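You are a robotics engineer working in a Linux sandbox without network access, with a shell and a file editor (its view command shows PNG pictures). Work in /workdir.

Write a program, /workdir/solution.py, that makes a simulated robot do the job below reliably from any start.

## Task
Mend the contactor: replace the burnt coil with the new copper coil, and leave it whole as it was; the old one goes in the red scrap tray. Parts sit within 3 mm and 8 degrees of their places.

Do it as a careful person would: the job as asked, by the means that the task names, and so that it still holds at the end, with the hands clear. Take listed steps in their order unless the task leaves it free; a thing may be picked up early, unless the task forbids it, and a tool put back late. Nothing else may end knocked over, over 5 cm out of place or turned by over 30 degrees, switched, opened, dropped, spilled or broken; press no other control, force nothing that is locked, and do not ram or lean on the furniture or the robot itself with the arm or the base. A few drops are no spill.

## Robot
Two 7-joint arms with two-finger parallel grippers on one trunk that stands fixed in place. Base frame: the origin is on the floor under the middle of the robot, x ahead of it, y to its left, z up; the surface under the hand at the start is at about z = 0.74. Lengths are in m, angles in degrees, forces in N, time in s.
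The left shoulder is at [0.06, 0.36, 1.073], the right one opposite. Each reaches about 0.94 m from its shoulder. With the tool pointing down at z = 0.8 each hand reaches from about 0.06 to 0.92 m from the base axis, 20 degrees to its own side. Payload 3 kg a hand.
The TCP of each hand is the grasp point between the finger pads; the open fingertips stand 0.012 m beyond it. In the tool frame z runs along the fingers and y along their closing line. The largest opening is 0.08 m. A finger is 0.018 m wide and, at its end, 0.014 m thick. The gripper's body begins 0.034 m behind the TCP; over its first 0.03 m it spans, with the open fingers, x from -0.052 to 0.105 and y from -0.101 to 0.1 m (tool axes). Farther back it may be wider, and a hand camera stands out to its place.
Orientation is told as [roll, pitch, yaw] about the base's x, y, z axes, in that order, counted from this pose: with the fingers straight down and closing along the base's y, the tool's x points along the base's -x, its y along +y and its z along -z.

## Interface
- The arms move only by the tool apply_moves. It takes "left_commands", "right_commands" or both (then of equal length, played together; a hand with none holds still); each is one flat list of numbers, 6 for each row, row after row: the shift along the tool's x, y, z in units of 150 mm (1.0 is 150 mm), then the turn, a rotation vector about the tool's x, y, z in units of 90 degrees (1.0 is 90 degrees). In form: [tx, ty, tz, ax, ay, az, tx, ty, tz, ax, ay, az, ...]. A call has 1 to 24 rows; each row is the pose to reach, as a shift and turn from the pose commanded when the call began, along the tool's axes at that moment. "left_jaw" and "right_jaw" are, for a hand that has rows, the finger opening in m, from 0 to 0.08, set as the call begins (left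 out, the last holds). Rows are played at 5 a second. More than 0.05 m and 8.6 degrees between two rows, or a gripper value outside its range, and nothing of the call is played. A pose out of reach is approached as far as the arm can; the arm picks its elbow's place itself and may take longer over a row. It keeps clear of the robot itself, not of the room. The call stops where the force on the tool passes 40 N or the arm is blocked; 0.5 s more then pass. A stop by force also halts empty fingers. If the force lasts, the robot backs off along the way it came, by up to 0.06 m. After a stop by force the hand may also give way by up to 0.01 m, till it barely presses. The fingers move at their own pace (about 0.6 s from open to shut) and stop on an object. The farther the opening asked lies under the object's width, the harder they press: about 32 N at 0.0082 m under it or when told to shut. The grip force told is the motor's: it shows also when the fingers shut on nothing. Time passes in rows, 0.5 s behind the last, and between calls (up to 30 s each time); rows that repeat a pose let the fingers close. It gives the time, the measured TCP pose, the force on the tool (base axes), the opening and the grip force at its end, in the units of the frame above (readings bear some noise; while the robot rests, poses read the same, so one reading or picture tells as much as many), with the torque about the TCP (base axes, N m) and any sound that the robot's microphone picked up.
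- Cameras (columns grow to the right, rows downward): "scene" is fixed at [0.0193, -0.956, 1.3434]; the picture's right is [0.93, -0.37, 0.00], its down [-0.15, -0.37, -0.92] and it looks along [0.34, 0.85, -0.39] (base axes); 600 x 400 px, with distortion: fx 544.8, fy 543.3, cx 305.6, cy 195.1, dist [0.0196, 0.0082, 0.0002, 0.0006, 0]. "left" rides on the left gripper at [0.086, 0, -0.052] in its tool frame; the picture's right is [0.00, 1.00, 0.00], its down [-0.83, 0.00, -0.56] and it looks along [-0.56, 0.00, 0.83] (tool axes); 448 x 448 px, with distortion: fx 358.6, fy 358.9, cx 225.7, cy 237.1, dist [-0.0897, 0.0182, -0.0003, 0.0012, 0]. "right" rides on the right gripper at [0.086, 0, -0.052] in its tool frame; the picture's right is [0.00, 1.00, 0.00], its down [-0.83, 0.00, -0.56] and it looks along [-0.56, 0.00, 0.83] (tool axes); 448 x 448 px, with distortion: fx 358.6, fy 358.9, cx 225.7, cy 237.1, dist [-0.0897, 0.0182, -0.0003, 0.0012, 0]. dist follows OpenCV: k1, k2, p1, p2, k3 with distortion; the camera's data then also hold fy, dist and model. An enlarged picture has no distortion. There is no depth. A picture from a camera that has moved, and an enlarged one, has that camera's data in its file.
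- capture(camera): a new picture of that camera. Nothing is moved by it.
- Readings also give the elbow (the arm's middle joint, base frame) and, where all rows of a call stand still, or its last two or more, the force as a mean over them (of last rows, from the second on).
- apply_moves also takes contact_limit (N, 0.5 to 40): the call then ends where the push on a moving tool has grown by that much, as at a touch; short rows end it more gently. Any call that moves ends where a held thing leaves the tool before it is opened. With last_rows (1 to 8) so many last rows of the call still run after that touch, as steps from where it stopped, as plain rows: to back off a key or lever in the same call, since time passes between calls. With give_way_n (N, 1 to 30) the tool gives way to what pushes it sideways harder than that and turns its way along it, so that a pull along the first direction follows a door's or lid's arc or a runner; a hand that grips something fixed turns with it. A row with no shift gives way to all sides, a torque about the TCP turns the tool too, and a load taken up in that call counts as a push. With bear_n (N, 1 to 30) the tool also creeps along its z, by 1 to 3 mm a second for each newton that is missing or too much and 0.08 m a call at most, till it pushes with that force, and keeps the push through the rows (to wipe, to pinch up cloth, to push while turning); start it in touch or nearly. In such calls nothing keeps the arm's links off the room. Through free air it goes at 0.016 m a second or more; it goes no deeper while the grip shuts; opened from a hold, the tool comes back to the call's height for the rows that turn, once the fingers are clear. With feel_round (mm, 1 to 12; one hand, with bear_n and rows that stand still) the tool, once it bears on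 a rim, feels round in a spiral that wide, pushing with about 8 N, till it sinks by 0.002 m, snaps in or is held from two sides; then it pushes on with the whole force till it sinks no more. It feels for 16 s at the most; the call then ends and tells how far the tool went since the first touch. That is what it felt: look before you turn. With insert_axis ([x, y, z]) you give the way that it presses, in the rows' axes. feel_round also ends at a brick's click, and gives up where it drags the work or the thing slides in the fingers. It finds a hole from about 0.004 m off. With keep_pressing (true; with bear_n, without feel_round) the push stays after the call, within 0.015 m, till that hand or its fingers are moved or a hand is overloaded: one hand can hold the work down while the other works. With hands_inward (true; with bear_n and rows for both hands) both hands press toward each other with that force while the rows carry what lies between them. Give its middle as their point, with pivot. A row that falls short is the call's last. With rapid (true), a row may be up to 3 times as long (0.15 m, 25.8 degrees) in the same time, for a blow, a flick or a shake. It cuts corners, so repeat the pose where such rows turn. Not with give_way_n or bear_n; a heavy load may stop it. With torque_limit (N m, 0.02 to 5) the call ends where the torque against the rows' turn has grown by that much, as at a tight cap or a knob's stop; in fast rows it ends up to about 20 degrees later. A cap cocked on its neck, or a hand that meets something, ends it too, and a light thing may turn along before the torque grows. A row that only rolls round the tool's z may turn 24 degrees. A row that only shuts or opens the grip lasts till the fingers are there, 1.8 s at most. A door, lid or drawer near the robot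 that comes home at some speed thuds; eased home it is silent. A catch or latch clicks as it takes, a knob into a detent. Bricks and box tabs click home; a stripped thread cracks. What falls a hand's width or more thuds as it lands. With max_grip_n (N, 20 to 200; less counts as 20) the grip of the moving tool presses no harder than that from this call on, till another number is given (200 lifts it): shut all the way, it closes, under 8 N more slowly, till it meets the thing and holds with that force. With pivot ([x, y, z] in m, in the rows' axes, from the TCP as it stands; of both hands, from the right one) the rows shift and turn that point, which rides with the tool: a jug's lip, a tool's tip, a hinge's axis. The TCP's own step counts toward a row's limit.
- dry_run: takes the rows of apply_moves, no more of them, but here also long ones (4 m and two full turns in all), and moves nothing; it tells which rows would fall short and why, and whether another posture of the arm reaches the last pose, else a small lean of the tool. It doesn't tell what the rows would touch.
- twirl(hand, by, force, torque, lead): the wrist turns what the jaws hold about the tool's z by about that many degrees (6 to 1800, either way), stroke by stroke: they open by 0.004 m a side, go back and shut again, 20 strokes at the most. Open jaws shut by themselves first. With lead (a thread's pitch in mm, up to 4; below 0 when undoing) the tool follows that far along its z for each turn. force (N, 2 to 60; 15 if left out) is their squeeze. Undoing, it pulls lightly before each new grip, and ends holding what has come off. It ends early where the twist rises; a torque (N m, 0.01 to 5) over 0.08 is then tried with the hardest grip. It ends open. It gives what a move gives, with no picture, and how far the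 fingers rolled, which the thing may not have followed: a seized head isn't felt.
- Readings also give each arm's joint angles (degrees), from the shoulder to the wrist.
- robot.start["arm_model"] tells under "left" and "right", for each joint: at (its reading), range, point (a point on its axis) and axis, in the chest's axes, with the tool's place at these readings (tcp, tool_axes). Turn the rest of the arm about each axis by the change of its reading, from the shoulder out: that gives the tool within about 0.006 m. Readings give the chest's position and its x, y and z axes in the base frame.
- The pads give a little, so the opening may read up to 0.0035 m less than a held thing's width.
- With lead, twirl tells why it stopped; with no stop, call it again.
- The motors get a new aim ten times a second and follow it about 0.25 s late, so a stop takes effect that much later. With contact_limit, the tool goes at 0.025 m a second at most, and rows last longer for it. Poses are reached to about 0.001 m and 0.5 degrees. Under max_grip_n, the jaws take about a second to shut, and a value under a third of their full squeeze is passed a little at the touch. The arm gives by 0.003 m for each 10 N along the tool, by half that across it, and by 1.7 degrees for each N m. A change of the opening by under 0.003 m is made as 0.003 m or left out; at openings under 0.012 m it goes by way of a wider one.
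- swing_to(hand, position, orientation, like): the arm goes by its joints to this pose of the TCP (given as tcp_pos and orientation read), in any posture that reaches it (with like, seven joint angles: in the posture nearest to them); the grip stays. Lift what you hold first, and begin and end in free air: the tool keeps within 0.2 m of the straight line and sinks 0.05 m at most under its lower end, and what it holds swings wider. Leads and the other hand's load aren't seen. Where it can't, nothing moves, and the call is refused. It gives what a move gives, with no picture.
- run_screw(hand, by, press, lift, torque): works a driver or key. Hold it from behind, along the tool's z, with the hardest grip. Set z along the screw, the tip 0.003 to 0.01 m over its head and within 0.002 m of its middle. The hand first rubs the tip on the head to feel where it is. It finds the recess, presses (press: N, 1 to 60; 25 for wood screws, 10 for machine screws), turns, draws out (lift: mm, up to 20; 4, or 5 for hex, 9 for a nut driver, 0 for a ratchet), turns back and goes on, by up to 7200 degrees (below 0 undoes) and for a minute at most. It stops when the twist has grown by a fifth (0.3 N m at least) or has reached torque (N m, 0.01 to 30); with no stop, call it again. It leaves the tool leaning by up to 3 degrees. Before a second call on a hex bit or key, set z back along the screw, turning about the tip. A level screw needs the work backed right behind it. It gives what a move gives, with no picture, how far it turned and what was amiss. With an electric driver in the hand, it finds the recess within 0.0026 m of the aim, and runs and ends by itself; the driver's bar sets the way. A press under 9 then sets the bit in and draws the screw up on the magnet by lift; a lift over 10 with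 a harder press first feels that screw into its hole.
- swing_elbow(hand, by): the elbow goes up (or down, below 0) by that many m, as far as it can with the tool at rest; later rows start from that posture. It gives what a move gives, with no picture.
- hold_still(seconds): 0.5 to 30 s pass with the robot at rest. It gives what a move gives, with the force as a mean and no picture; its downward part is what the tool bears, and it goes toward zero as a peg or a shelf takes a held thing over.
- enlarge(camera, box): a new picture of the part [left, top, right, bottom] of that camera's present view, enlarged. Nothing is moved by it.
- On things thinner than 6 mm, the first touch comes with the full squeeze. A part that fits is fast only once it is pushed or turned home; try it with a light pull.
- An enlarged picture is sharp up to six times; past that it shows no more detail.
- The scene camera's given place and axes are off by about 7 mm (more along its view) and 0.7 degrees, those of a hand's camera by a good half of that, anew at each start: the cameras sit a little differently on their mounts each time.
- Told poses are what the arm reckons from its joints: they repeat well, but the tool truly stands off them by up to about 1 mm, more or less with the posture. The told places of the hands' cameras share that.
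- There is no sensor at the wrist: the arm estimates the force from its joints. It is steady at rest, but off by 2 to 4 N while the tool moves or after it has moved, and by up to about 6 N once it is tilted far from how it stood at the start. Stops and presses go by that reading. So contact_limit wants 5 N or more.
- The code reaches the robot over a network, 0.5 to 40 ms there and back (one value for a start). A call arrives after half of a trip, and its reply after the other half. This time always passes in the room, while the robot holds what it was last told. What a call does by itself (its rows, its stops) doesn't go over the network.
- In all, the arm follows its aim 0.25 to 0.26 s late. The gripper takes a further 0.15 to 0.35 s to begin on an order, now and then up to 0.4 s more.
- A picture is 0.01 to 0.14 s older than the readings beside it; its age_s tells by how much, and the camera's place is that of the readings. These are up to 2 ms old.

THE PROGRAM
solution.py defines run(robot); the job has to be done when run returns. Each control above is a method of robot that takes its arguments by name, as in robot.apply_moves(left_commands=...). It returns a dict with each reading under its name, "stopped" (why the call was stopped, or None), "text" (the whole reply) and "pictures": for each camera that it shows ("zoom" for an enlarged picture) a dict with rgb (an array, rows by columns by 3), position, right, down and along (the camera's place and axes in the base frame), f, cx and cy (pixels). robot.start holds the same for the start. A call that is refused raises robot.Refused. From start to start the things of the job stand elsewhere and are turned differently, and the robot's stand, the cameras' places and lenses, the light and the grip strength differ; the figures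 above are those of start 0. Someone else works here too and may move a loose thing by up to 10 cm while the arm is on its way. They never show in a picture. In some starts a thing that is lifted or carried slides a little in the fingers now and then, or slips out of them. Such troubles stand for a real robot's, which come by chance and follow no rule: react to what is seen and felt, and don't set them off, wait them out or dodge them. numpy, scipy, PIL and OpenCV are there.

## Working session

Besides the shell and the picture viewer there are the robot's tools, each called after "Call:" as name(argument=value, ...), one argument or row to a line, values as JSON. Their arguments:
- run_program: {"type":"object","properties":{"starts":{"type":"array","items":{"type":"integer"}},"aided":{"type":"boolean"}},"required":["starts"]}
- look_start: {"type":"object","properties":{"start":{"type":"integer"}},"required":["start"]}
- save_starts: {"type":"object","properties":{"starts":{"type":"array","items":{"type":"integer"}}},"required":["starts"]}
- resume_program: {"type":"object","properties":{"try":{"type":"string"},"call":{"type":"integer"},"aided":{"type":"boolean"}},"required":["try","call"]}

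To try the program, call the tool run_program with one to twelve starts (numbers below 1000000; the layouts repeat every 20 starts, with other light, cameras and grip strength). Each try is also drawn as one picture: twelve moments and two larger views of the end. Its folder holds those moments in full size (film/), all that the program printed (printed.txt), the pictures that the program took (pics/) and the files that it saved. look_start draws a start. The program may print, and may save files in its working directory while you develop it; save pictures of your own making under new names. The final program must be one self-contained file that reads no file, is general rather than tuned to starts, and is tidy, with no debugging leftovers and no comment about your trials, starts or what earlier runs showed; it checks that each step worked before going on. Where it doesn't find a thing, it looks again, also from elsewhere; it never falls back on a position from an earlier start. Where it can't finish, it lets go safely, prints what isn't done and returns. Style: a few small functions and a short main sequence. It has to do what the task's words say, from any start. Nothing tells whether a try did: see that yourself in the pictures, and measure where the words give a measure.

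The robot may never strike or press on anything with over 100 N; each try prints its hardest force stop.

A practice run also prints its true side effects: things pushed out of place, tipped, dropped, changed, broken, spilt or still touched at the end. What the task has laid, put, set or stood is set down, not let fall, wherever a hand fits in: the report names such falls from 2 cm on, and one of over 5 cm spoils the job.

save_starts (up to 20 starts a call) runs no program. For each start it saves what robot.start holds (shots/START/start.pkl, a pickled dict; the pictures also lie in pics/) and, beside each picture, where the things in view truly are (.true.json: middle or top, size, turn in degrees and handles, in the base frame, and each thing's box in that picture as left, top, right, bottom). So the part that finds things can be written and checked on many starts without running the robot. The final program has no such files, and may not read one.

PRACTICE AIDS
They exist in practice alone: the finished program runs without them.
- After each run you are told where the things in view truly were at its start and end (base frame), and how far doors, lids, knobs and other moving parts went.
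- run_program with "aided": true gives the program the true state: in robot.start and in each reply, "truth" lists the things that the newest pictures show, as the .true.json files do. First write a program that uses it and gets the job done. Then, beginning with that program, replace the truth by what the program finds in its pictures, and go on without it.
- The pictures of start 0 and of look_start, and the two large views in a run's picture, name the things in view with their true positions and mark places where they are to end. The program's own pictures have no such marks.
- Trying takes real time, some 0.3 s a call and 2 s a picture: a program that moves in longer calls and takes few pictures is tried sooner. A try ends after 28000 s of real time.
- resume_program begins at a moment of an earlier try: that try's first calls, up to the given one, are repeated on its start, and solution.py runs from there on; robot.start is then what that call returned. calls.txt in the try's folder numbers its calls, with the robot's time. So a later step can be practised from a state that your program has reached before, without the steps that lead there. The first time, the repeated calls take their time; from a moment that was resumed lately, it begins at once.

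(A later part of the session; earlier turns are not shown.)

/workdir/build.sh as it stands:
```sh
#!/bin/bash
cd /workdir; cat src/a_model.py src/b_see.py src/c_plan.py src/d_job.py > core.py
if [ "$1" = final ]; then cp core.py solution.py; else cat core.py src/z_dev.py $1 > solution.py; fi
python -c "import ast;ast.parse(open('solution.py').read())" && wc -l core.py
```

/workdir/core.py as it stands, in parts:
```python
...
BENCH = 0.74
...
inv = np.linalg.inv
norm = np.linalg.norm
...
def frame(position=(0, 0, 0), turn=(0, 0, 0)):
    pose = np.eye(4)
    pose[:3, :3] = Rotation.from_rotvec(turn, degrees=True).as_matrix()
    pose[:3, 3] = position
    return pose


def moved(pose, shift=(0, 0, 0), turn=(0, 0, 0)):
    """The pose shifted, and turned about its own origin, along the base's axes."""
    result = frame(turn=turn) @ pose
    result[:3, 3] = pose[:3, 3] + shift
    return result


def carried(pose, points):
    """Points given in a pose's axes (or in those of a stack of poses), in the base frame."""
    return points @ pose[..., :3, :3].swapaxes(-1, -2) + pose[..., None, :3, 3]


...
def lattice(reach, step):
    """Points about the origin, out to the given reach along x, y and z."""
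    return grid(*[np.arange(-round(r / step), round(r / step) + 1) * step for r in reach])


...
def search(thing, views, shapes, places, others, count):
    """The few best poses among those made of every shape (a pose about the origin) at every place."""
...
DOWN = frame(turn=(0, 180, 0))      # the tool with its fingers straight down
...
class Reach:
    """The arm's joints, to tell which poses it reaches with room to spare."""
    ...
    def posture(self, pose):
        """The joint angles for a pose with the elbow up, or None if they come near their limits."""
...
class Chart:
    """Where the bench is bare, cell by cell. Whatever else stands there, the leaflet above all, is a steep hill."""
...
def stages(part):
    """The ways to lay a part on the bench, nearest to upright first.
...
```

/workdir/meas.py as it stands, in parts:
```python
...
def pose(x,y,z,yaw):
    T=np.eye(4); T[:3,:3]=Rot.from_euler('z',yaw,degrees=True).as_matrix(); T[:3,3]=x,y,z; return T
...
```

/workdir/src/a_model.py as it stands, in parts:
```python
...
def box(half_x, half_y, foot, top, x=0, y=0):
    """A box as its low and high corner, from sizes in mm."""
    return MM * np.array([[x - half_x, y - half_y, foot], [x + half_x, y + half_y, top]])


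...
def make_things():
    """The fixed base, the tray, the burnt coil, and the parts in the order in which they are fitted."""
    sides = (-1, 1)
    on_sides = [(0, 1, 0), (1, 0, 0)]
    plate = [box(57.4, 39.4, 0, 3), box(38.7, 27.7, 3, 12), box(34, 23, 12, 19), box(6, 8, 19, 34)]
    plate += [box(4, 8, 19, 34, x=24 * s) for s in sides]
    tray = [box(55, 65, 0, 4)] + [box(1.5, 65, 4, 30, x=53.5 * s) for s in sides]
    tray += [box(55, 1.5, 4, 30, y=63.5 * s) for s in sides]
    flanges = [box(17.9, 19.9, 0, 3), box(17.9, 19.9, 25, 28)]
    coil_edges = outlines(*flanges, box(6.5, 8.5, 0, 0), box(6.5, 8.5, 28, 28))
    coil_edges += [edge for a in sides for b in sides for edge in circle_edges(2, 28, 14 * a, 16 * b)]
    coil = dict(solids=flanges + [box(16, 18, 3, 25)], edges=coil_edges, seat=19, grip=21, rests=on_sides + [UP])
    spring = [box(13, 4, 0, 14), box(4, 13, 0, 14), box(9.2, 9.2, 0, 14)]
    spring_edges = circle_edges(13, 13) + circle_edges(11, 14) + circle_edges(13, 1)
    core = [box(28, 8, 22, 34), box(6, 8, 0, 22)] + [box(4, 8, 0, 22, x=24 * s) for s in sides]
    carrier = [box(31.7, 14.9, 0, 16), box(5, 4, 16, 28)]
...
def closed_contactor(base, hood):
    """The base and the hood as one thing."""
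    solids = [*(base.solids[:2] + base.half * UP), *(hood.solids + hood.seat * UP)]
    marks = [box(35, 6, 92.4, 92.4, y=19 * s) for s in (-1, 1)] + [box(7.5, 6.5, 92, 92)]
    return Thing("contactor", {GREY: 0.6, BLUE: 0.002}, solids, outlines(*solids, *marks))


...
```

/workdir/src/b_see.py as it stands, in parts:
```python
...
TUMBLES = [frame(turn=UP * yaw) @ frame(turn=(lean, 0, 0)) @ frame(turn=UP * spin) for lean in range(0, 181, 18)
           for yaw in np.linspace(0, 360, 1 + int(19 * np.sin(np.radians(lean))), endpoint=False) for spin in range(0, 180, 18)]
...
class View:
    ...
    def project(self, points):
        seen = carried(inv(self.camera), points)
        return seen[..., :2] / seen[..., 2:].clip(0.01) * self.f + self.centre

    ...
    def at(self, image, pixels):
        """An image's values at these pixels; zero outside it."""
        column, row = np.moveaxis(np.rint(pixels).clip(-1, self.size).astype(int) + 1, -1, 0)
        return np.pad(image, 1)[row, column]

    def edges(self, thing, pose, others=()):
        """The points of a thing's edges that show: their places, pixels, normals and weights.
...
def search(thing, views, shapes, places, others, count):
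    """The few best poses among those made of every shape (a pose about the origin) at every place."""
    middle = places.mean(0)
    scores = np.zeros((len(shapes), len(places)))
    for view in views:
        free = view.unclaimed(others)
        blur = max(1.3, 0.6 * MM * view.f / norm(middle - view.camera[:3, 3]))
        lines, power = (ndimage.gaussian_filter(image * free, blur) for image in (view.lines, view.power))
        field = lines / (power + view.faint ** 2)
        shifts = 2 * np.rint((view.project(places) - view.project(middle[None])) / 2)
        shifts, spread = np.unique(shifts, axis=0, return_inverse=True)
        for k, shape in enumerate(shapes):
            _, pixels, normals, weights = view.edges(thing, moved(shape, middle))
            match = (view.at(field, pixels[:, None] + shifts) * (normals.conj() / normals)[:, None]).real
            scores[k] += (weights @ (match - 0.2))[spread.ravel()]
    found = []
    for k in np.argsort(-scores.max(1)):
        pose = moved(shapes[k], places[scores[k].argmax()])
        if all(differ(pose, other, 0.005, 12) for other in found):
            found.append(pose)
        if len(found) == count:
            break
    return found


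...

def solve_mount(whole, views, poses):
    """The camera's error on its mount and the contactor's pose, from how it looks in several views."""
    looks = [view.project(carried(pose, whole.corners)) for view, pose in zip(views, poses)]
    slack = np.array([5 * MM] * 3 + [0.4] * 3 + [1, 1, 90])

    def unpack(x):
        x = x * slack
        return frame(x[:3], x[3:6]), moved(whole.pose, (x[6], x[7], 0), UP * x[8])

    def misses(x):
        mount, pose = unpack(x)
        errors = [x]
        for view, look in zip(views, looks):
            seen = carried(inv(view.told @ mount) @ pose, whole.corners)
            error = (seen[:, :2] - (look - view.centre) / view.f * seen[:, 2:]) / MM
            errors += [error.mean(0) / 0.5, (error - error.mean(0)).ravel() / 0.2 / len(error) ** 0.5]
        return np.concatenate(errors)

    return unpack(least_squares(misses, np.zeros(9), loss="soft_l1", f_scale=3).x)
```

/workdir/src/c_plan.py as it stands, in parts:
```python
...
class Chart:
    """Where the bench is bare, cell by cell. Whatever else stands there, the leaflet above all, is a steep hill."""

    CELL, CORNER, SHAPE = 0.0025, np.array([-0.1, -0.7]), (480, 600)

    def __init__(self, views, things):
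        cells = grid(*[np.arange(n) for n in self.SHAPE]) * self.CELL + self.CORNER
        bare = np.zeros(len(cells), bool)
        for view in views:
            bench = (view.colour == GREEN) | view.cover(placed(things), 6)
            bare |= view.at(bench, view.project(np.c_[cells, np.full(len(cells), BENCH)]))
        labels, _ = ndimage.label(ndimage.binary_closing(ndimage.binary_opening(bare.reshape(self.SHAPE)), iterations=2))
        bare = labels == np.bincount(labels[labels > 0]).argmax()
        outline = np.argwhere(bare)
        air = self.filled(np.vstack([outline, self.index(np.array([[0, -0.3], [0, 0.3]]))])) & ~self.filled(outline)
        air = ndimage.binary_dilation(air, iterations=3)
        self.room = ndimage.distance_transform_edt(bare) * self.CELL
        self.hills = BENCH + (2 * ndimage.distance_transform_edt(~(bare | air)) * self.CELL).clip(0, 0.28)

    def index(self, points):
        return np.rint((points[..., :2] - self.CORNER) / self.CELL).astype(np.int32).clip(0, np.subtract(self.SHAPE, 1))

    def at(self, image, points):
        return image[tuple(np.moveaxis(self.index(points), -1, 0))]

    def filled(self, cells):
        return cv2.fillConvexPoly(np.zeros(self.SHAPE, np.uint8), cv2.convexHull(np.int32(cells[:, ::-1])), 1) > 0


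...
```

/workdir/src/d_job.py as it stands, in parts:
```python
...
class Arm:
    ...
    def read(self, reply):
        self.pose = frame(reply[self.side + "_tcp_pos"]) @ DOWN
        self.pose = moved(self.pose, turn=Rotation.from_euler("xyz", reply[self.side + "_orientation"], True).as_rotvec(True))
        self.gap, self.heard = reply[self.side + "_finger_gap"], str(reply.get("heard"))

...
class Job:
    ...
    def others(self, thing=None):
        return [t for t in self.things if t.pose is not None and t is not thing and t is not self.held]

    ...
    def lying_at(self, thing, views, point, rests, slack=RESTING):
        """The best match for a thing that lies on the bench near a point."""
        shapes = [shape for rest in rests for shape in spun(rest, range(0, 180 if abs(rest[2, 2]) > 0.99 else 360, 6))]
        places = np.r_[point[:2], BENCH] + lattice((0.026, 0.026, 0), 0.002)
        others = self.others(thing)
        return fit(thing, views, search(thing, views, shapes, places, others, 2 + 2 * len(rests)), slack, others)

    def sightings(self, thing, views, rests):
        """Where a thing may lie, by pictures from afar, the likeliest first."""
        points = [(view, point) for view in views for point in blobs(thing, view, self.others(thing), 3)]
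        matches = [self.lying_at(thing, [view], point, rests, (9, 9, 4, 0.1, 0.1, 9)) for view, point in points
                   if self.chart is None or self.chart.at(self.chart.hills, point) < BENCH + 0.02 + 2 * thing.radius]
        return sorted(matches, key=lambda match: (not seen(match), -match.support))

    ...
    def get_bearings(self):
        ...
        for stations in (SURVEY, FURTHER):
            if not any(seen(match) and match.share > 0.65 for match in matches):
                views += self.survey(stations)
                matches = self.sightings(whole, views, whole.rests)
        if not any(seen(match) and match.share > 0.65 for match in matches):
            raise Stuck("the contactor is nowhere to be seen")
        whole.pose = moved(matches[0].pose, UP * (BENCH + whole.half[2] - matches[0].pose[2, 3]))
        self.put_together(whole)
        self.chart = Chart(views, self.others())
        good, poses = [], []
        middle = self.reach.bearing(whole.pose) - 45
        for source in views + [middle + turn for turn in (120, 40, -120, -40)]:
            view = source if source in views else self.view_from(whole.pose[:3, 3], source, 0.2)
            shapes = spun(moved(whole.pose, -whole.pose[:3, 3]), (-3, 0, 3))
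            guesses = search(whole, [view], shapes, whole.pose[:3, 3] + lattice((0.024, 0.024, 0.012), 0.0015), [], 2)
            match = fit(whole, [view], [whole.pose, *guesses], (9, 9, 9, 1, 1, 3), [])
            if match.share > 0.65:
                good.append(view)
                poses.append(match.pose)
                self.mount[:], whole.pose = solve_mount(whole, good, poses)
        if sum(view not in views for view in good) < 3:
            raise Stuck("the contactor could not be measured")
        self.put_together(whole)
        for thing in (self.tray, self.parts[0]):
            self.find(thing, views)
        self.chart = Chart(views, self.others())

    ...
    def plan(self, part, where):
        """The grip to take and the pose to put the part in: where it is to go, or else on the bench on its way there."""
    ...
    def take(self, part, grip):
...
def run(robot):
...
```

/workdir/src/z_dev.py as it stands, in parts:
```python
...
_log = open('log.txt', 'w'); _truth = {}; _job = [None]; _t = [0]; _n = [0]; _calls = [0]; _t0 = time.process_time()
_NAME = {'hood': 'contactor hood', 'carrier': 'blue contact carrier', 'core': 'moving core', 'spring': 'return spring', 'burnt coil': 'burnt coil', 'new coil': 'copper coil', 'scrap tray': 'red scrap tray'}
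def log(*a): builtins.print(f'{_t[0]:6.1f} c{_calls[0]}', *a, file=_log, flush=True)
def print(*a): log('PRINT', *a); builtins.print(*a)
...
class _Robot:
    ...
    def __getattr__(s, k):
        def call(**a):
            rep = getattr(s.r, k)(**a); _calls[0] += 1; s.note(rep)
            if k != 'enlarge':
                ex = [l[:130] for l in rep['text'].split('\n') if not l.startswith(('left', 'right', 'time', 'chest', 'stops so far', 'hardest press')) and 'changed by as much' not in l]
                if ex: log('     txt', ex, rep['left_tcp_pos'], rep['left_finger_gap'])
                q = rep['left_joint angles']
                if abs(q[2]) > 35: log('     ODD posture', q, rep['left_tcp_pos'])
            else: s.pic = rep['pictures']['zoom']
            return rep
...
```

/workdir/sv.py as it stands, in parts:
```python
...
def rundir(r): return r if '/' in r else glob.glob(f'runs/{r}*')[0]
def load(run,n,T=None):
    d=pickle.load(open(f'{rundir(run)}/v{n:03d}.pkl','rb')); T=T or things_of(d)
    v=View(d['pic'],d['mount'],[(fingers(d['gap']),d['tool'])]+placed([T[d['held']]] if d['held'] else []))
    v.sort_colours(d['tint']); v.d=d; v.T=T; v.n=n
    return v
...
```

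View /workdir/pics/m.png

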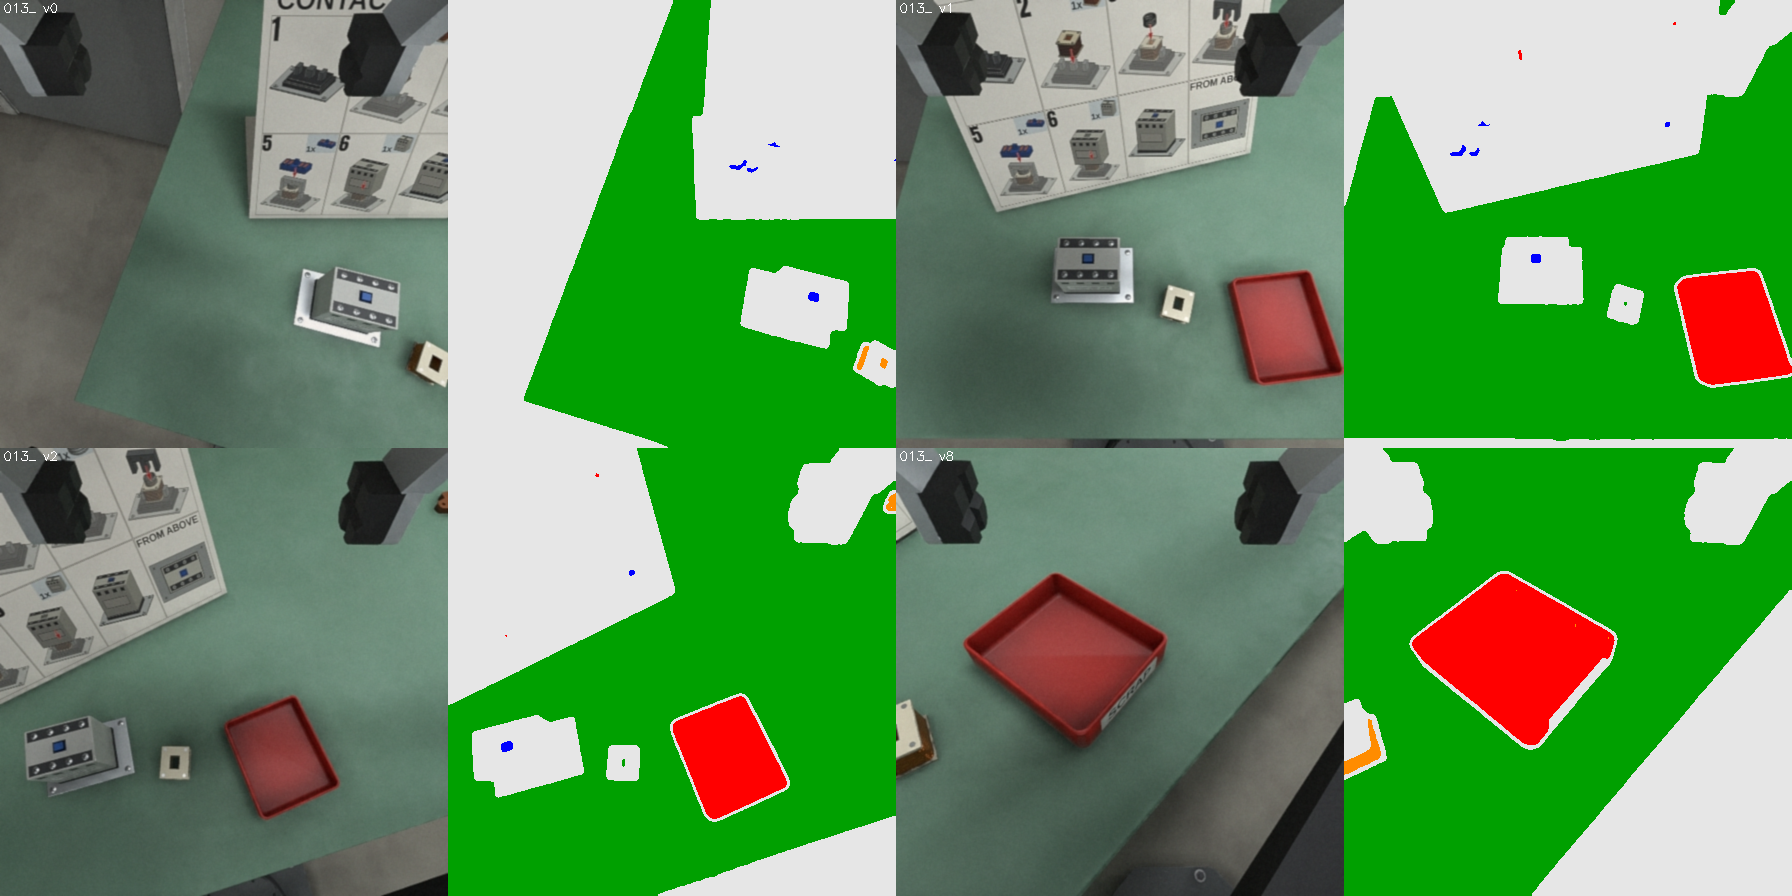

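```bash
cd /workdir && python - <<'E'
import re
s=open('src/a_model.py').read()
s=s.replace("""    tray = [box(55, 65, 0, 4)] + [box(1.5, 65, 4, 30, x=53.5 * s) for s in sides]
    tray += [box(55, 1.5, 4, 30, y=63.5 * s) for s in sides]""","""    tray = [box(54, 64, 0, 4)] + [box(1, 64, 4, 29, x=53 * s) for s in sides]
    tray += [box(54, 1, 4, 29, y=63 * s) for s in sides]""")
open('src/a_model.py','w').write(s)
E
./build.sh; python - <<'E'
from sv import *
base,tray,burnt,parts=make_things()
for t in [base,tray,burnt,*parts,closed_contactor(base,parts[-1])]:
    inside=np.zeros(len(t.points),bool)
    for s in t.solids: inside|=((t.points>s[0]+1e-4)&(t.points<s[1]-1e-4)).all(1)
    print(t.name,len(t.points),inside.sum())
E
```

```text
1070 core.py
base 924 0
scrap tray 376 0
burnt coil 328 0
new coil 328 0
spring 100 20
core 356 0
carrier 384 0
hood 486 0
contactor 1030 0
```

Call:
run_program(
  starts=[0],
  aided=true,
)

```text
start 0: the program ran to its end; ended at 1637 s after 358 calls; force stops 1, the hardest at 40 N; side effects: none; picture: runs/014_start0/film.png
truly, at the start (base frame, m): copper coil middle [0.396, 0.015, 0.754], turned 74.0 degrees; blue contact carrier middle [0.44, 0.13, 0.821], turned -90.0 degrees; contactor hood middle [0.44, 0.13, 0.792], turned -90.0 degrees; red scrap tray top [0.371, -0.121, 0.744], turned -83.0 degrees; red scrap tray middle [0.371, -0.121, 0.755], turned -83.0 degrees; leaflet middle [0.682, 0.102, 0.873], turned -75.0 degrees
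truly, at the end (base frame, m): copper coil middle [0.396, 0.015, 0.754], turned 74.0 degrees; blue contact carrier middle [0.44, 0.13, 0.821], turned -90.0 degrees; contactor hood middle [0.44, 0.13, 0.792], turned -90.0 degrees; red scrap tray top [0.371, -0.121, 0.744], turned -83.0 degrees; leaflet middle [0.72, 0.125, 0.873], turned -86.0 degrees; red scrap tray middle [0.371, -0.121, 0.755], turned -83.0 degrees
Trying again: the hood is not where it was.
Trying again: the hood is not where it was.
Trying again: the hood is not where it was.
Trying again: stopped in row 10 (left hand): the force on the tool passed its limit at 40 N (the readings are from after the stop); the commanded pose is now the measured one.
Trying again: the hood is not where it was.
Trying again: the hood is not where it was.
Trying again: the hood is not where it was.
Trying again: the hood is not where it was.
Trying again: the hood is not where it was.
Trying again: the hood is not where it was.
Trying again: the hood is not where it was.
Trying again: the hood is not where it was.
Trying again: the hood is not where it was.
Trying again: the hood is not where it was.
Trying again: the hood is not where it was.
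Trying again: the hood is not where it was.
Trying again: the hood is not where it was.
Trying again: the hood is not where it was.
Trying again: the hood is not where it was.
Trying again: the hood is not where it was.
Trying again: the hood is not where it was.
Trying again: the hood is not where it was.
Trying again: the hood is not where it was.
Trying again: the hood is not where it was.
Trying again: the hood is not where it was.
Trying again: the hood is not where it was.
Trying again: the hood is not where it was.
Trying again: the hood is not where it was.
Trying again: the hood is not where it was.
Trying again: the hood is not where it was.
Trying again: the hood is not where it was.
Not finished: too many tries.
```

```bash
cd /workdir && cut -c1-260 runs/014_start0/log.txt | head -50; head -50 runs/014_start0/calls.txt | cut -c1-150
```

```text
  33.5 c16 FIND scrap tray
  41.3 c20   inspect v8 [ 0.345 -0.128  0.754] 1 111 0.53 [370.1, -113.4, 748.6] yaw 94.3 tilt 1.8 | err [-0.9, 7.6, -6.4] true yaw -83.0 tilt 0
  41.3 c20   found scrap tray [370.1, -113.4, 748.6] yaw 94.3 tilt 1.8 | err [-0.9, 7.6, -6.4] true yaw -83.0 tilt 0
  41.3 c20 FIND new coil
  55.0 c24   inspect v10 [0.38  0.017 0.755] 1 96 0.62 [395.8, 16.0, 749.1] yaw -108.6 tilt 178.6 | err [-0.2, 1.0, -4.9] true yaw 74.0 tilt 0
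  55.0 c24   found new coil [395.8, 16.0, 749.1] yaw -108.6 tilt 178.6 | err [-0.2, 1.0, -4.9] true yaw 74.0 tilt 0
  55.0 c24 mount [ 2.8  0.4 -7.4] [ 2.39 -2.05  1.67] hood [439.2, 136.1, 792.0] yaw 89.6 tilt 0.1 | err [-0.8, 6.1, 0.0] true yaw -90.0 tilt 0
  55.0 c24 PLAN hood bench -> bench cost 0.0 [469.2, 331.1, 780.0] yaw 89.6 tilt 0.0 cpu 133
  88.3 c27   follow v11 hood  1 55 0.63 d [0.2 0.2 0.2] [439.3, 136.3, 792.2] yaw 87.7 tilt 0.1 | err [-0.7, 6.3, 0.2] true yaw -90.0 tilt 0
  91.8 c30   follow v12 hood  1 18 0.49 d [-2.5 -4.5  0.2] [436.8, 131.8, 792.4] yaw 81.2 tilt 0.1 | err [-3.2, 1.8, 0.4] true yaw -90.0 tilt 0
  91.8 c30 PRINT Trying again: the hood is not where it was.
  93.2 c31 FIND hood
 106.6 c38   inspect v15 [0.439 0.136 0.792] 1 119 0.66 [437.4, 134.6, 788.5] yaw 88.2 tilt 1.6 | err [-2.6, 4.6, -3.5] true yaw -90.0 tilt 0
 106.6 c38   found hood [437.4, 134.6, 788.5] yaw 88.2 tilt 1.6 | err [-2.6, 4.6, -3.5] true yaw -90.0 tilt 0
 106.6 c38 PLAN hood bench -> bench cost 0.0 [469.2, 331.1, 780.0] yaw 88.2 tilt 0.0 cpu 240
 140.3 c40   follow v16 hood  1 36 0.51 d [ 0.8 -1.9  0.1] [438.3, 132.7, 788.6] yaw 88.0 tilt 1.6 | err [-1.7, 2.7, -3.4] true yaw -90.0 tilt 0
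 143.8 c43   follow v17 hood  1 8 0.38 d [-2.5  0.5  0. ] [435.7, 133.2, 788.6] yaw 77.9 tilt 1.6 | err [-4.3, 3.2, -3.4] true yaw -90.0 tilt 0
 143.8 c43 PRINT Trying again: the hood is not where it was.
 145.2 c44 FIND hood
 159.6 c51   inspect v20 [0.584 0.261 0.768] 1 76 0.47 [618.4, 252.5, 770.6] yaw -18.9 tilt 107.1 | err [178.4, 122.5, -21.4] true yaw -90.0 tilt 0
 195.9 c55   inspect v22 [0.438 0.133 0.789] 1 106 0.61 [437.3, 131.9, 788.6] yaw 88.5 tilt 1.6 | err [-2.7, 1.9, -3.4] true yaw -90.0 tilt 0
 195.9 c55   found hood [437.3, 131.9, 788.6] yaw 88.5 tilt 1.6 | err [-2.7, 1.9, -3.4] true yaw -90.0 tilt 0
 195.9 c55 PLAN hood bench -> bench cost 0.0 [469.2, 331.1, 780.0] yaw 88.5 tilt 0.0 cpu 437
 227.5 c57   follow v23 hood  1 38 0.53 d [0.9 0.9 0.1] [438.2, 132.8, 788.7] yaw 87.9 tilt 1.6 | err [-1.8, 2.8, -3.3] true yaw -90.0 tilt 0
 230.9 c60   follow v24 hood  1 8 0.38 d [-2.6  0.6  0. ] [435.5, 133.4, 788.8] yaw 78.0 tilt 1.7 | err [-4.5, 3.4, -3.2] true yaw -90.0 tilt 0
 230.9 c60 PRINT Trying again: the hood is not where it was.
 232.5 c61 FIND hood
 241.8 c65      txt ['stopped in row 10 (left hand): the force on the tool passed its limit at 40 N (the readings are from after the stop); the commande'] [0.5917, 0.2953, 0.8953] 0.0799
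 241.8 c65 PRINT Trying again: stopped in row 10 (left hand): the force on the tool passed its limit at 40 N (the readings are from after the stop); the commanded pose is now the measured one.
 242.7 c66 FIND hood
 255.3 c72   inspect v28 [0.616 0.278 0.778] 1 85 0.44 [652.3, 279.9, 743.8] yaw 179.5 tilt 91.1 | err [212.3, 149.9, -48.2] true yaw -90.0 tilt 0
 292.0 c76   inspect v30 [0.438 0.133 0.789] 1 115 0.64 [437.3, 134.4, 788.7] yaw 88.2 tilt 1.6 | err [-2.7, 4.4, -3.3] true yaw -90.0 tilt 0
 292.0 c76   found hood [437.3, 134.4, 788.7] yaw 88.2 tilt 1.6 | err [-2.7, 4.4, -3.3] true yaw -90.0 tilt 0
 292.0 c76 PLAN hood bench -> bench cost 0.0 [469.2, 331.1, 780.0] yaw 88.2 tilt 0.0 cpu 641
 323.5 c78   follow v31 hood  1 39 0.53 d [ 1.  -1.7  0.1] [438.2, 132.7, 788.8] yaw 88.0 tilt 1.7 | err [-1.8, 2.7, -3.2] true yaw -90.0 tilt 0
 326.9 c81   follow v32 hood  1 8 0.38 d [-2.2  0.5  0. ] [436.0, 133.2, 788.8] yaw 78.5 tilt 1.7 | err [-4.0, 3.2, -3.2] true yaw -90.0 tilt 0
 326.9 c81 PRINT Trying again: the hood is not where it was.
 328.4 c82 FIND hood
 340.8 c89   inspect v35 [0.438 0.133 0.789] 1 103 0.6 [437.0, 131.7, 788.6] yaw 88.4 tilt 1.7 | err [-3.0, 1.7, -3.4] true yaw -90.0 tilt 0
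 340.8 c89   found hood [437.0, 131.7, 788.6] yaw 88.4 tilt 1.7 | err [-3.0, 1.7, -3.4] true yaw -90.0 tilt 0
 340.8 c89 PLAN hood bench -> bench cost 0.0 [469.2, 331.1, 780.0] yaw 88.4 tilt 0.0 cpu 740
 374.5 c91   follow v36 hood  1 40 0.54 d [1.3 1.  0.1] [438.3, 132.8, 788.7] yaw 88.0 tilt 1.7 | err [-1.7, 2.8, -3.3] true yaw -90.0 tilt 0
 378.0 c94   follow v37 hood  1 9 0.4 d [5.1 0.3 0.1] [443.4, 133.0, 788.8] yaw 96.8 tilt 1.7 | err [3.4, 3.0, -3.2] true yaw -90.0 tilt 0
 378.0 c94 PRINT Trying again: the hood is not where it was.
 379.4 c95 FIND hood
 391.7 c102   inspect v40 [0.438 0.133 0.789] 1 111 0.63 [437.2, 134.2, 788.6] yaw 88.1 tilt 1.7 | err [-2.8, 4.2, -3.4] true yaw -90.0 tilt 0
 391.7 c102   found hood [437.2, 134.2, 788.6] yaw 88.1 tilt 1.7 | err [-2.8, 4.2, -3.4] true yaw -90.0 tilt 0
 391.7 c102 PLAN hood bench -> bench cost 0.0 [469.2, 331.1, 780.0] yaw 88.1 tilt 0.0 cpu 844
 425.4 c104   follow v41 hood  1 35 0.51 d [ 0.6 -1.3  0.1] [437.8, 132.9, 788.7] yaw 88.0 tilt 1.7 | err [-2.2, 2.9, -3.3] true yaw -90.0 tilt 0
 429.0 c107   follow v42 hood  1 9 0.39 d [-2.2  0.4  0. ] [435.7, 133.3, 788.8] yaw 78.5 tilt 1.7 | err [-4.3, 3.3, -3.2] true yaw -90.0 tilt 0
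1 3.5 s apply_moves
2 5.2 s apply_moves
3 5.2 s enlarge
4 7.2 s apply_moves
5 7.2 s enlarge
6 9.0 s apply_moves
7 9.0 s enlarge
8 17.1 s apply_moves
9 17.2 s enlarge
10 21.6 s apply_moves
11 21.6 s enlarge
12 27.3 s apply_moves
13 29.0 s apply_moves
14 29.1 s enlarge
15 33.5 s apply_moves
16 33.5 s enlarge
17 37.5 s apply_moves
18 37.5 s enlarge
19 41.3 s apply_moves
20 41.3 s enlarge
21 51.2 s apply_moves
22 51.3 s enlarge
23 55.0 s apply_moves
24 55.0 s enlarge
25 85.8 s apply_moves
26 88.3 s apply_moves
27 88.3 s enlarge
28 89.5 s apply_moves
29 91.8 s apply_moves
30 91.8 s enlarge
31 93.2 s apply_moves
32 94.1 s apply_moves
33 97.0 s apply_moves
34 97.0 s enlarge
35 102.8 s apply_moves
36 102.8 s enlarge
37 106.6 s apply_moves
38 106.6 s enlarge
39 140.3 s apply_moves
40 140.3 s enlarge
41 141.5 s apply_moves
42 143.8 s apply_moves
43 143.8 s enlarge
44 145.2 s apply_moves
45 146.1 s apply_moves
46 149.1 s apply_moves
47 149.1 s enlarge
48 155.8 s apply_moves
49 155.8 s enlarge
50 159.6 s apply_moves
```

View /workdir/runs/014_start0/film.png

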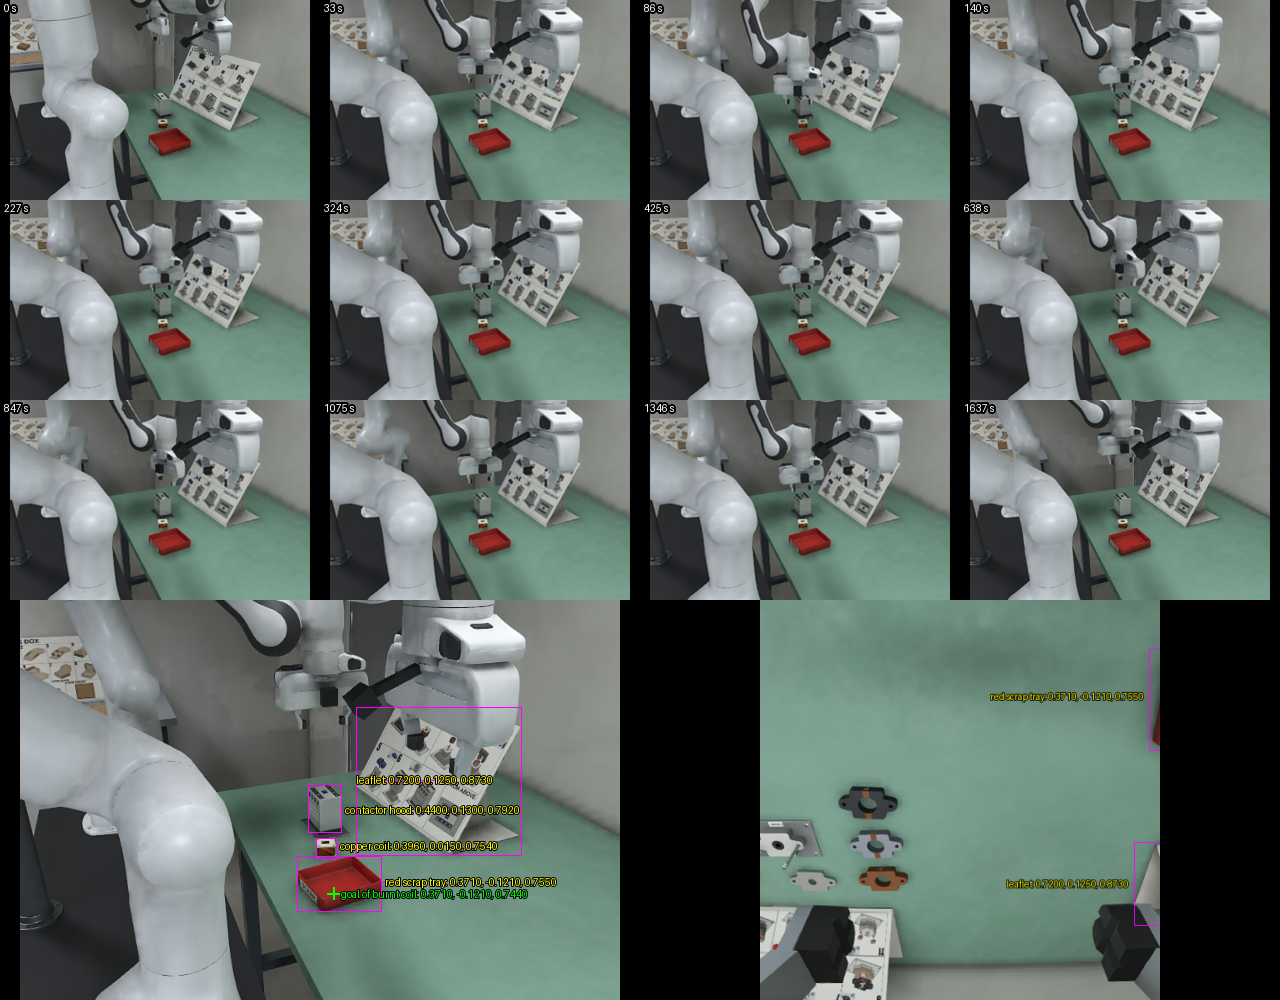

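```bash
cd /workdir && python - <<'E'
import json,glob,numpy as np
np.set_printoptions(suppress=True, legacy='1.25')
for s in range(20):
    T={}
    for f in glob.glob(f'shots/{s}/pics/*.true.json'):
        d=json.load(open(f)); d=d if isinstance(d,list) else d.get('things',d)
        for t in d:
            if 'centre' in t or 'middle' in t: T[t['name']]=t
    L=T.get('leaflet'); H=T['contactor hood']
    if s==0: print(L)
    k='centre' if 'centre' in H else 'middle'
    if not L: print(s,None); continue
    a=np.radians(L['yaw']); R=np.array([[np.cos(a),np.sin(a)],[-np.sin(a),np.cos(a)]])
    rel=lambda n: np.round(R@(np.array(T[n][k][:2])-L[k][:2]),3) if n in T else None
    print(s,L[k],L['yaw'],L.get('size'),'hood',rel('contactor hood'),'coil',rel('copper coil'),'tray',rel('red scrap tray'))
E
cat > off.py <<'E'
from sv import *
import re
class FakeRobot:
    def __init__(s,start): s.start=pickle.load(open(f'shots/{start%20}/start.pkl','rb'))
def job_at(run,n):
    """A Job in the state it had at view n."""
    j=Job(FakeRobot(int(re.search(r'start(\d+)',rundir(run)).group(1))))
    d=pickle.load(open(f'{rundir(run)}/v{n:03d}.pkl','rb'))
    for t in j.things: t.pose=d['poses'][t.name]; t.sure=True
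    j.mount[:]=d['mount']; j.tint=d['tint']; j.arm.aim=j.arm.pose=d['tool']; j.arm.gap=d['gap']
    j.views=[load(run,k) for k in range(3)]
    for v in j.views: v.mount=j.mount
    return j
E
python - <<'E'
from off import *
import cProfile,pstats
j=job_at('014_',11); j.chart=Chart(j.views,j.others())
cProfile.run('r=j.plan(j.hood,"bench")','/tmp/p'); pstats.Stats('/tmp/p').sort_stats('cumtime').print_stats(14)
E
```

```text
{'name': 'leaflet', 'centre': [0.682, 0.102, 0.873], 'size': [0.42, 0.193, 0.265], 'yaw': -75.0, 'tilt': 0, 'foot_top_z': [0.74, 1.005], 'box': [-18, 163, 299, 481]}
0 [0.682, 0.102, 0.873] -75.0 [0.42, 0.193, 0.265] hood [-0.09  -0.227] coil [ 0.01  -0.299] tray [ 0.135 -0.358]
1 [0.758, 0.085, 0.873] -71.0 [0.42, 0.193, 0.265] hood [-0.083 -0.255] coil [-0.151 -0.307] tray [ 0.108 -0.351]
2 [0.792, -0.001, 0.873] -76.0 [0.42, 0.193, 0.265] hood [-0.152 -0.273] coil [-0.236 -0.22 ] tray [ 0.144 -0.284]
3 [0.732, 0.205, 0.873] -85.0 [0.42, 0.193, 0.265] hood [ 0.054 -0.248] coil [ 0.004 -0.153] tray [ 0.295 -0.302]
4 [0.758, 0.049, 0.873] -88.0 [0.42, 0.193, 0.265] hood [-0.09  -0.265] coil [-0.059 -0.364] tray [ 0.173 -0.278]
5 [0.856, 0.273, 0.873] -27.0 [0.42, 0.193, 0.265] hood [-0.183 -0.265] coil [-0.234 -0.367] tray [-0.003 -0.435]
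6 [0.785, -0.038, 0.873] -93.0 [0.42, 0.193, 0.265] hood [-0.052 -0.298] coil [ 0.113 -0.231] tray [ 0.132 -0.356]
7 [0.79, -0.049, 0.873] -105.0 [0.42, 0.193, 0.265] hood [-0.047 -0.323] coil [-0.067 -0.214] tray [ 0.14  -0.371]
8 [0.84, 0.06, 0.873] -106.0 [0.42, 0.193, 0.265] hood [ 0.063 -0.294] coil [ 0.079 -0.195] tray [ 0.231 -0.331]
9 [0.763, 0.372, 0.873] -61.0 [0.42, 0.193, 0.265] hood [ 0.128 -0.288] coil [ 0.142 -0.423] tray [ 0.364 -0.22 ]
10 [0.83, -0.083, 0.873] -102.0 [0.42, 0.193, 0.265] hood [-0.05  -0.307] coil [ 0.135 -0.243] tray [ 0.162 -0.349]
11 [0.806, 0.176, 0.873] -100.0 [0.42, 0.193, 0.265] hood [ 0.1   -0.303] coil [ 0.122 -0.408] tray [ 0.266 -0.224]
12 [0.765, 0.032, 0.873] -77.0 [0.42, 0.193, 0.265] hood [-0.109 -0.257] coil [-0.024 -0.182] tray [ 0.027 -0.32 ]
13 [0.793, -0.037, 0.873] -69.0 [0.42, 0.193, 0.265] hood [-0.218 -0.241] coil [-0.291 -0.139] tray [-0.063 -0.343]
14 [0.764, 0.043, 0.873] -94.0 [0.42, 0.193, 0.265] hood [-0.064 -0.329] coil [ 0.037 -0.39 ] tray [ 0.169 -0.289]
15 [0.662, 0.098, 0.873] -89.0 [0.42, 0.193, 0.265] hood [ 0.014 -0.222] coil [-0.092 -0.293] tray [ 0.175 -0.212]
16 [0.807, 0.176, 0.873] -106.0 [0.42, 0.193, 0.265] hood [ 0.084 -0.306] coil [ 0.17  -0.176] tray [ 0.27  -0.349]
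17 [0.741, 0.131, 0.873] -73.0 [0.42, 0.193, 0.265] hood [-0.087 -0.288] coil [ 0.036 -0.266] tray [ 0.1   -0.412]
18 [0.719, 0.187, 0.873] -88.0 [0.42, 0.193, 0.265] hood [ 0.047 -0.281] coil [ 0.035 -0.166] tray [ 0.19 -0.22]
19 [0.761, 0.185, 0.873] -96.0 [0.42, 0.193, 0.265] hood [ 0.078 -0.214] coil [-0.03  -0.231] tray [ 0.373 -0.253]
Thu Dec 24 18:25:34 2026    /tmp/p

         1168040 function calls (1168028 primitive calls) in 1.066 seconds

   Ordered by: cumulative time
   List reduced from 198 to 14 due to restriction <14>

   ncalls  tottime  percall  cumtime  percall filename:lineno(function)
        1    0.000    0.000    1.067    1.067 {built-in method builtins.exec}
        1    0.000    0.000    1.067    1.067 <string>:1(<module>)
        1    0.000    0.000    1.066    1.066 <string>:887(plan)
        1    0.023    0.023    0.646    0.646 <string>:593(stages)
    13760    0.018    0.000    0.533    0.000 <string>:84(corners)
    13803    0.030    0.000    0.518    0.000 <string>:66(grid)
        1    0.000    0.000    0.283    0.283 <string>:894(first_place)
        4    0.000    0.000    0.277    0.069 <string>:559(clears)
        4    0.009    0.002    0.277    0.069 <string>:549(headroom)
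      829    0.161    0.000    0.161    0.000 <string>:48(carried)
        9    0.017    0.002    0.118    0.013 <string>:530(at)
```

```bash
cd /workdir && cat core.py > solution.py && cat >> solution.py <<'E'

def run(robot):
    import os,time
    print(os.cpu_count(), len(os.sched_getaffinity(0)), {k:v for k,v in os.environ.items() if 'THREAD' in k or 'BLAS' in k or 'MALLOC' in k}, cv2.getNumThreads())
    def T(n,f):
        a,b=time.process_time(),time.time(); f(); print(n,round(time.process_time()-a,3),round(time.time()-b,3))
    P=np.array([frame((0,0,k),(k,0,0)) for k in range(300)]); pts=np.random.rand(2500,3)
    T('carried',lambda:carried(P,pts))
    T('alloc',lambda:[np.ones(3000000) for _ in range(5)])
    T('einsum',lambda:np.einsum('nij,pj->npi',P[:,:3,:3],pts))
    T('small',lambda:[carried(P[0],pts) for _ in range(300)])
    T('inv',lambda:[inv(P[0]) for _ in range(3000)])
    parts=make_things()[3]
    T('stages',lambda:stages(parts[-1]))
    r=Reach(robot.start)
    T('ik',lambda:[r.posture(moved(DOWN,(0.5,0.1,0.9))) for _ in range(50)])
E
python - <<'E'
exec(open('/workdir/solution.py').read())
import pickle
class R: start=pickle.load(open('/workdir/shots/0/start.pkl','rb'))
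run(R)
E
```

```text
2 2 {} 2
carried 0.03 0.03
alloc 0.064 0.065
einsum 0.097 0.097
small 0.006 0.006
inv 0.011 0.011
stages 0.376 0.377
ik 0.032 0.032
```

Call:
run_program(
  starts=[0],
  aided=true,
)

```text
start 0: the program ran to its end; ended at 0 s after 0 calls; force stops 0; side effects: none; picture: runs/015_start0/film.png
truly, at the start (base frame, m): copper coil middle [0.396, 0.015, 0.754], turned 74.0 degrees; blue contact carrier middle [0.44, 0.13, 0.821], turned -90.0 degrees; contactor hood middle [0.44, 0.13, 0.792], turned -90.0 degrees; red scrap tray top [0.371, -0.121, 0.744], turned -83.0 degrees; red scrap tray middle [0.371, -0.121, 0.755], turned -83.0 degrees; leaflet middle [0.682, 0.102, 0.873], turned -75.0 degrees
truly, at the end (base frame, m): copper coil middle [0.396, 0.015, 0.754], turned 74.0 degrees; blue contact carrier middle [0.44, 0.13, 0.821], turned -90.0 degrees; contactor hood middle [0.44, 0.13, 0.792], turned -90.0 degrees; red scrap tray top [0.371, -0.121, 0.744], turned -83.0 degrees; red scrap tray middle [0.371, -0.121, 0.755], turned -83.0 degrees; leaflet middle [0.682, 0.102, 0.873], turned -75.0 degrees
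2 2 {'OPENBLAS_NUM_THREADS': '1', 'OMP_NUM_THREADS': '1'} 2
carried 0.033 0.033
alloc 0.071 0.071
einsum 0.103 0.103
small 0.006 0.006
inv 0.012 0.012
stages 0.395 0.396
ik 0.036 0.037
```

```bash
cd /workdir && python - <<'E'
def sub(f,a,b):
    s=open(f).read(); assert s.count(a)==1,(f,a,s.count(a)); open(f,'w').write(s.replace(a,b))
sub('src/b_see.py','''def solve_mount(whole, views, poses):
    """The camera's error on its mount and the contactor's pose, from how it looks in several views."""
    looks = [view.project(carried(pose, whole.corners)) for view, pose in zip(views, poses)]
''','''def solve_mount(whole, looks):
    """The camera's error on its mount and the contactor's pose, from its corners' pixels in several views."""
''')
sub('src/b_see.py','for view, look in zip(views, looks):','for view, look in looks.items():')
sub('src/d_job.py','good, poses = [], []','looks = {}')
sub('src/d_job.py','''                good.append(view)
                poses.append(match.pose)
                self.mount[:], whole.pose = solve_mount(whole, good, poses)
        if sum(view not in views for view in good) < 3:''','''                looks[view] = view.project(carried(match.pose, whole.corners))
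                self.mount[:], whole.pose = solve_mount(whole, looks)
        if sum(view not in views for view in looks) < 3:''')
sub('src/b_see.py','''        field = lines / (power + view.faint ** 2)
        shifts = 2 * np.rint((view.project(places) - view.project(middle[None])) / 2)
        shifts, spread = np.unique(shifts, axis=0, return_inverse=True)
        for k, shape in enumerate(shapes):
            _, pixels, normals, weights = view.edges(thing, moved(shape, middle))
            match = (view.at(field, pixels[:, None] + shifts) * (normals.conj() / normals)[:, None]).real
            scores[k] += (weights @ (match - 0.2))[spread.ravel()]
''','''        shifts = (2 * np.rint((view.project(places) - view.project(middle[None])) / 2)).astype(int).clip(-300, 300)
        field = np.pad(lines / (power + view.faint ** 2), 300).astype(np.complex64)
        shifts, spread = np.unique(shifts @ [1, field.shape[1]], return_inverse=True)
        for k, shape in enumerate(shapes):
            _, pixels, normals, weights = view.edges(thing, moved(shape, middle))
            cells = np.rint(pixels + 300).astype(int) @ [1, field.shape[1]]
            match = (weights * normals.conj() / normals).astype(np.complex64) @ field.take(cells[:, None] + shifts)
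            scores[k] += match.real[spread] - 0.2 * weights.sum()
''')
sub('src/c_plan.py','''    def __init__(self, views, things):
        cells''','''    def __init__(self, views, things, middle):
        cells''')
sub('src/c_plan.py','''        air = ndimage.binary_dilation(air, iterations=3)
        self.room = ndimage.distance_transform_edt(bare) * self.CELL
        self.hills = BENCH + (2 * ndimage.distance_transform_edt(~(bare | air)) * self.CELL).clip(0, 0.28)
''','''        flat = bare | ndimage.binary_dilation(air, iterations=3)
        outward = np.stack(np.gradient(ndimage.gaussian_filter(np.float32(flat), 4)), -1)
        inward = (middle - cells).reshape(*self.SHAPE, 2)
        facing = (outward * inward).sum(2) > 0.4 * norm(outward, axis=2) * norm(inward, axis=2)
        solid = ndimage.binary_fill_holes(flat)
        sides = solid & ~ndimage.binary_erosion(solid) & ~facing
        feet = flat & ~ndimage.binary_erosion(flat) & ~sides
        self.room = self.distance(~bare)
        self.hills = BENCH + (~flat | (self.distance(sides) < 0.025)) * (2 * self.distance(feet)).clip(0, 0.28)

    def distance(self, cells):
        return ndimage.distance_transform_edt(~cells) * self.CELL
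''')
sub('src/c_plan.py','''"""Where the bench is bare, cell by cell. Whatever else stands there, the leaflet above all, is a steep hill."""''','''"""Where the bench is bare, cell by cell.

    Whatever else stands there, the leaflet above all, is a steep hill that rises from
    the foot that it turns to the middle of the work; its other sides are cliffs.
    """''')
s=open('src/d_job.py').read(); s=s.replace('Chart(views, self.others())','Chart(views, self.others(), whole.pose[:2, 3])'); open('src/d_job.py','w').write(s)
sub('src/d_job.py','''        matches = [self.lying_at(thing, [view], point, rests, (9, 9, 4, 0.1, 0.1, 9)) for view, point in points
                   if self.chart is None or self.chart.at(self.chart.hills, point) < BENCH + 0.02 + 2 * thing.radius]
''','''        matches = [self.lying_at(thing, [view], point, rests, (9, 9, 4, 0.1, 0.1, 9)) for view, point in points]
        if self.chart:
            highest = BENCH + 0.02 + (2 * thing.radius if thing.pose is None else 0)
            matches = [match for match in matches if self.chart.at(self.chart.hills, match.pose[:3, 3]) < highest]
''')
sub('src/z_dev.py','''            rep = getattr(s.r, k)(**a); _calls''','''            if time.process_time() - _t0 > _CPU or _calls[0] > _CALLS: raise SystemError('dev limit')
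            rep = getattr(s.r, k)(**a); _calls''')
sub('src/z_dev.py','_NAME = {','_CPU, _CALLS = 200, 330\n_NAME = {')
E
./build.sh; cat > t_chart.py <<'E'
from off import *
j=job_at('014_',11); j.mount[:]=np.eye(4); ch=Chart(j.views,[j.base,j.hood],j.base.pose[:2,3])
im=cv2.applyColorMap(np.uint8((ch.hills-BENCH)/0.28*255),cv2.COLORMAP_JET); cv2.imwrite('pics/m.png',cv2.resize(im[::-1,::-1],None,fx=1.5,fy=1.5))
t=time.time(); vs=[load('014_',9),load('014_',10)]
places = np.r_[0.39,0.016, BENCH + 0.05] + lattice((0.036, 0.036, 0.048), 0.003)
search(j.parts[0],vs,TUMBLES,places,[],20); print(len(TUMBLES),time.time()-t)
E
python t_chart.py
```

```text
1084 core.py
1280 10.76449990272522
```

View /workdir/pics/m.png

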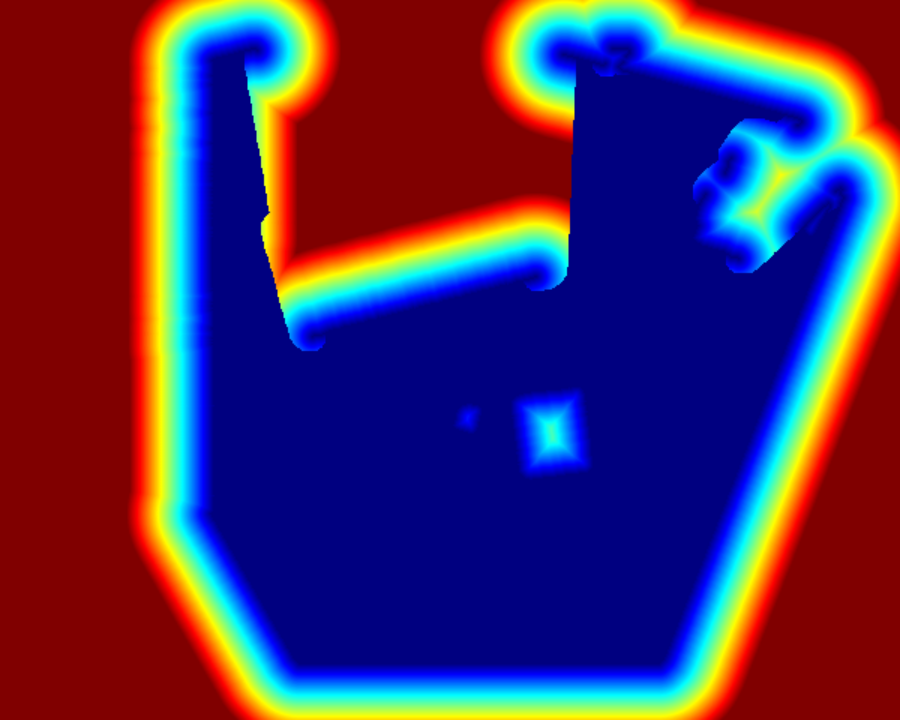

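```bash
cd /workdir && cat > ed.py <<'E'
def sub(f,a,b):
    f='/workdir/src/'+{'a':'a_model','b':'b_see','c':'c_plan','d':'d_job','z':'z_dev'}[f]+'.py'
    s=open(f).read(); assert s.count(a)==1,(f,a,s.count(a)); open(f,'w').write(s.replace(a,b))
E
python - <<'E'
from ed import sub
sub('c','''        self.room = self.distance(~bare)
        self.hills = BENCH + (~flat | (self.distance(sides) < 0.025)) * (2 * self.distance(feet)).clip(0, 0.28)
''','''        raised, rise = ~flat | (self.distance(sides) < 0.025), -2 * self.CELL * np.hypot(*np.mgrid[-1:2, -1:2])
        heights = np.where(feet, 0, 0.28)
        for _ in range(56):
            heights = np.where(raised, ndimage.grey_erosion(heights, structure=rise), heights)
        self.room, self.hills = self.distance(~bare), BENCH + raised * heights
''')
E
./build.sh; head -3 t_chart.py | python -
```

```text
1087 core.py
```

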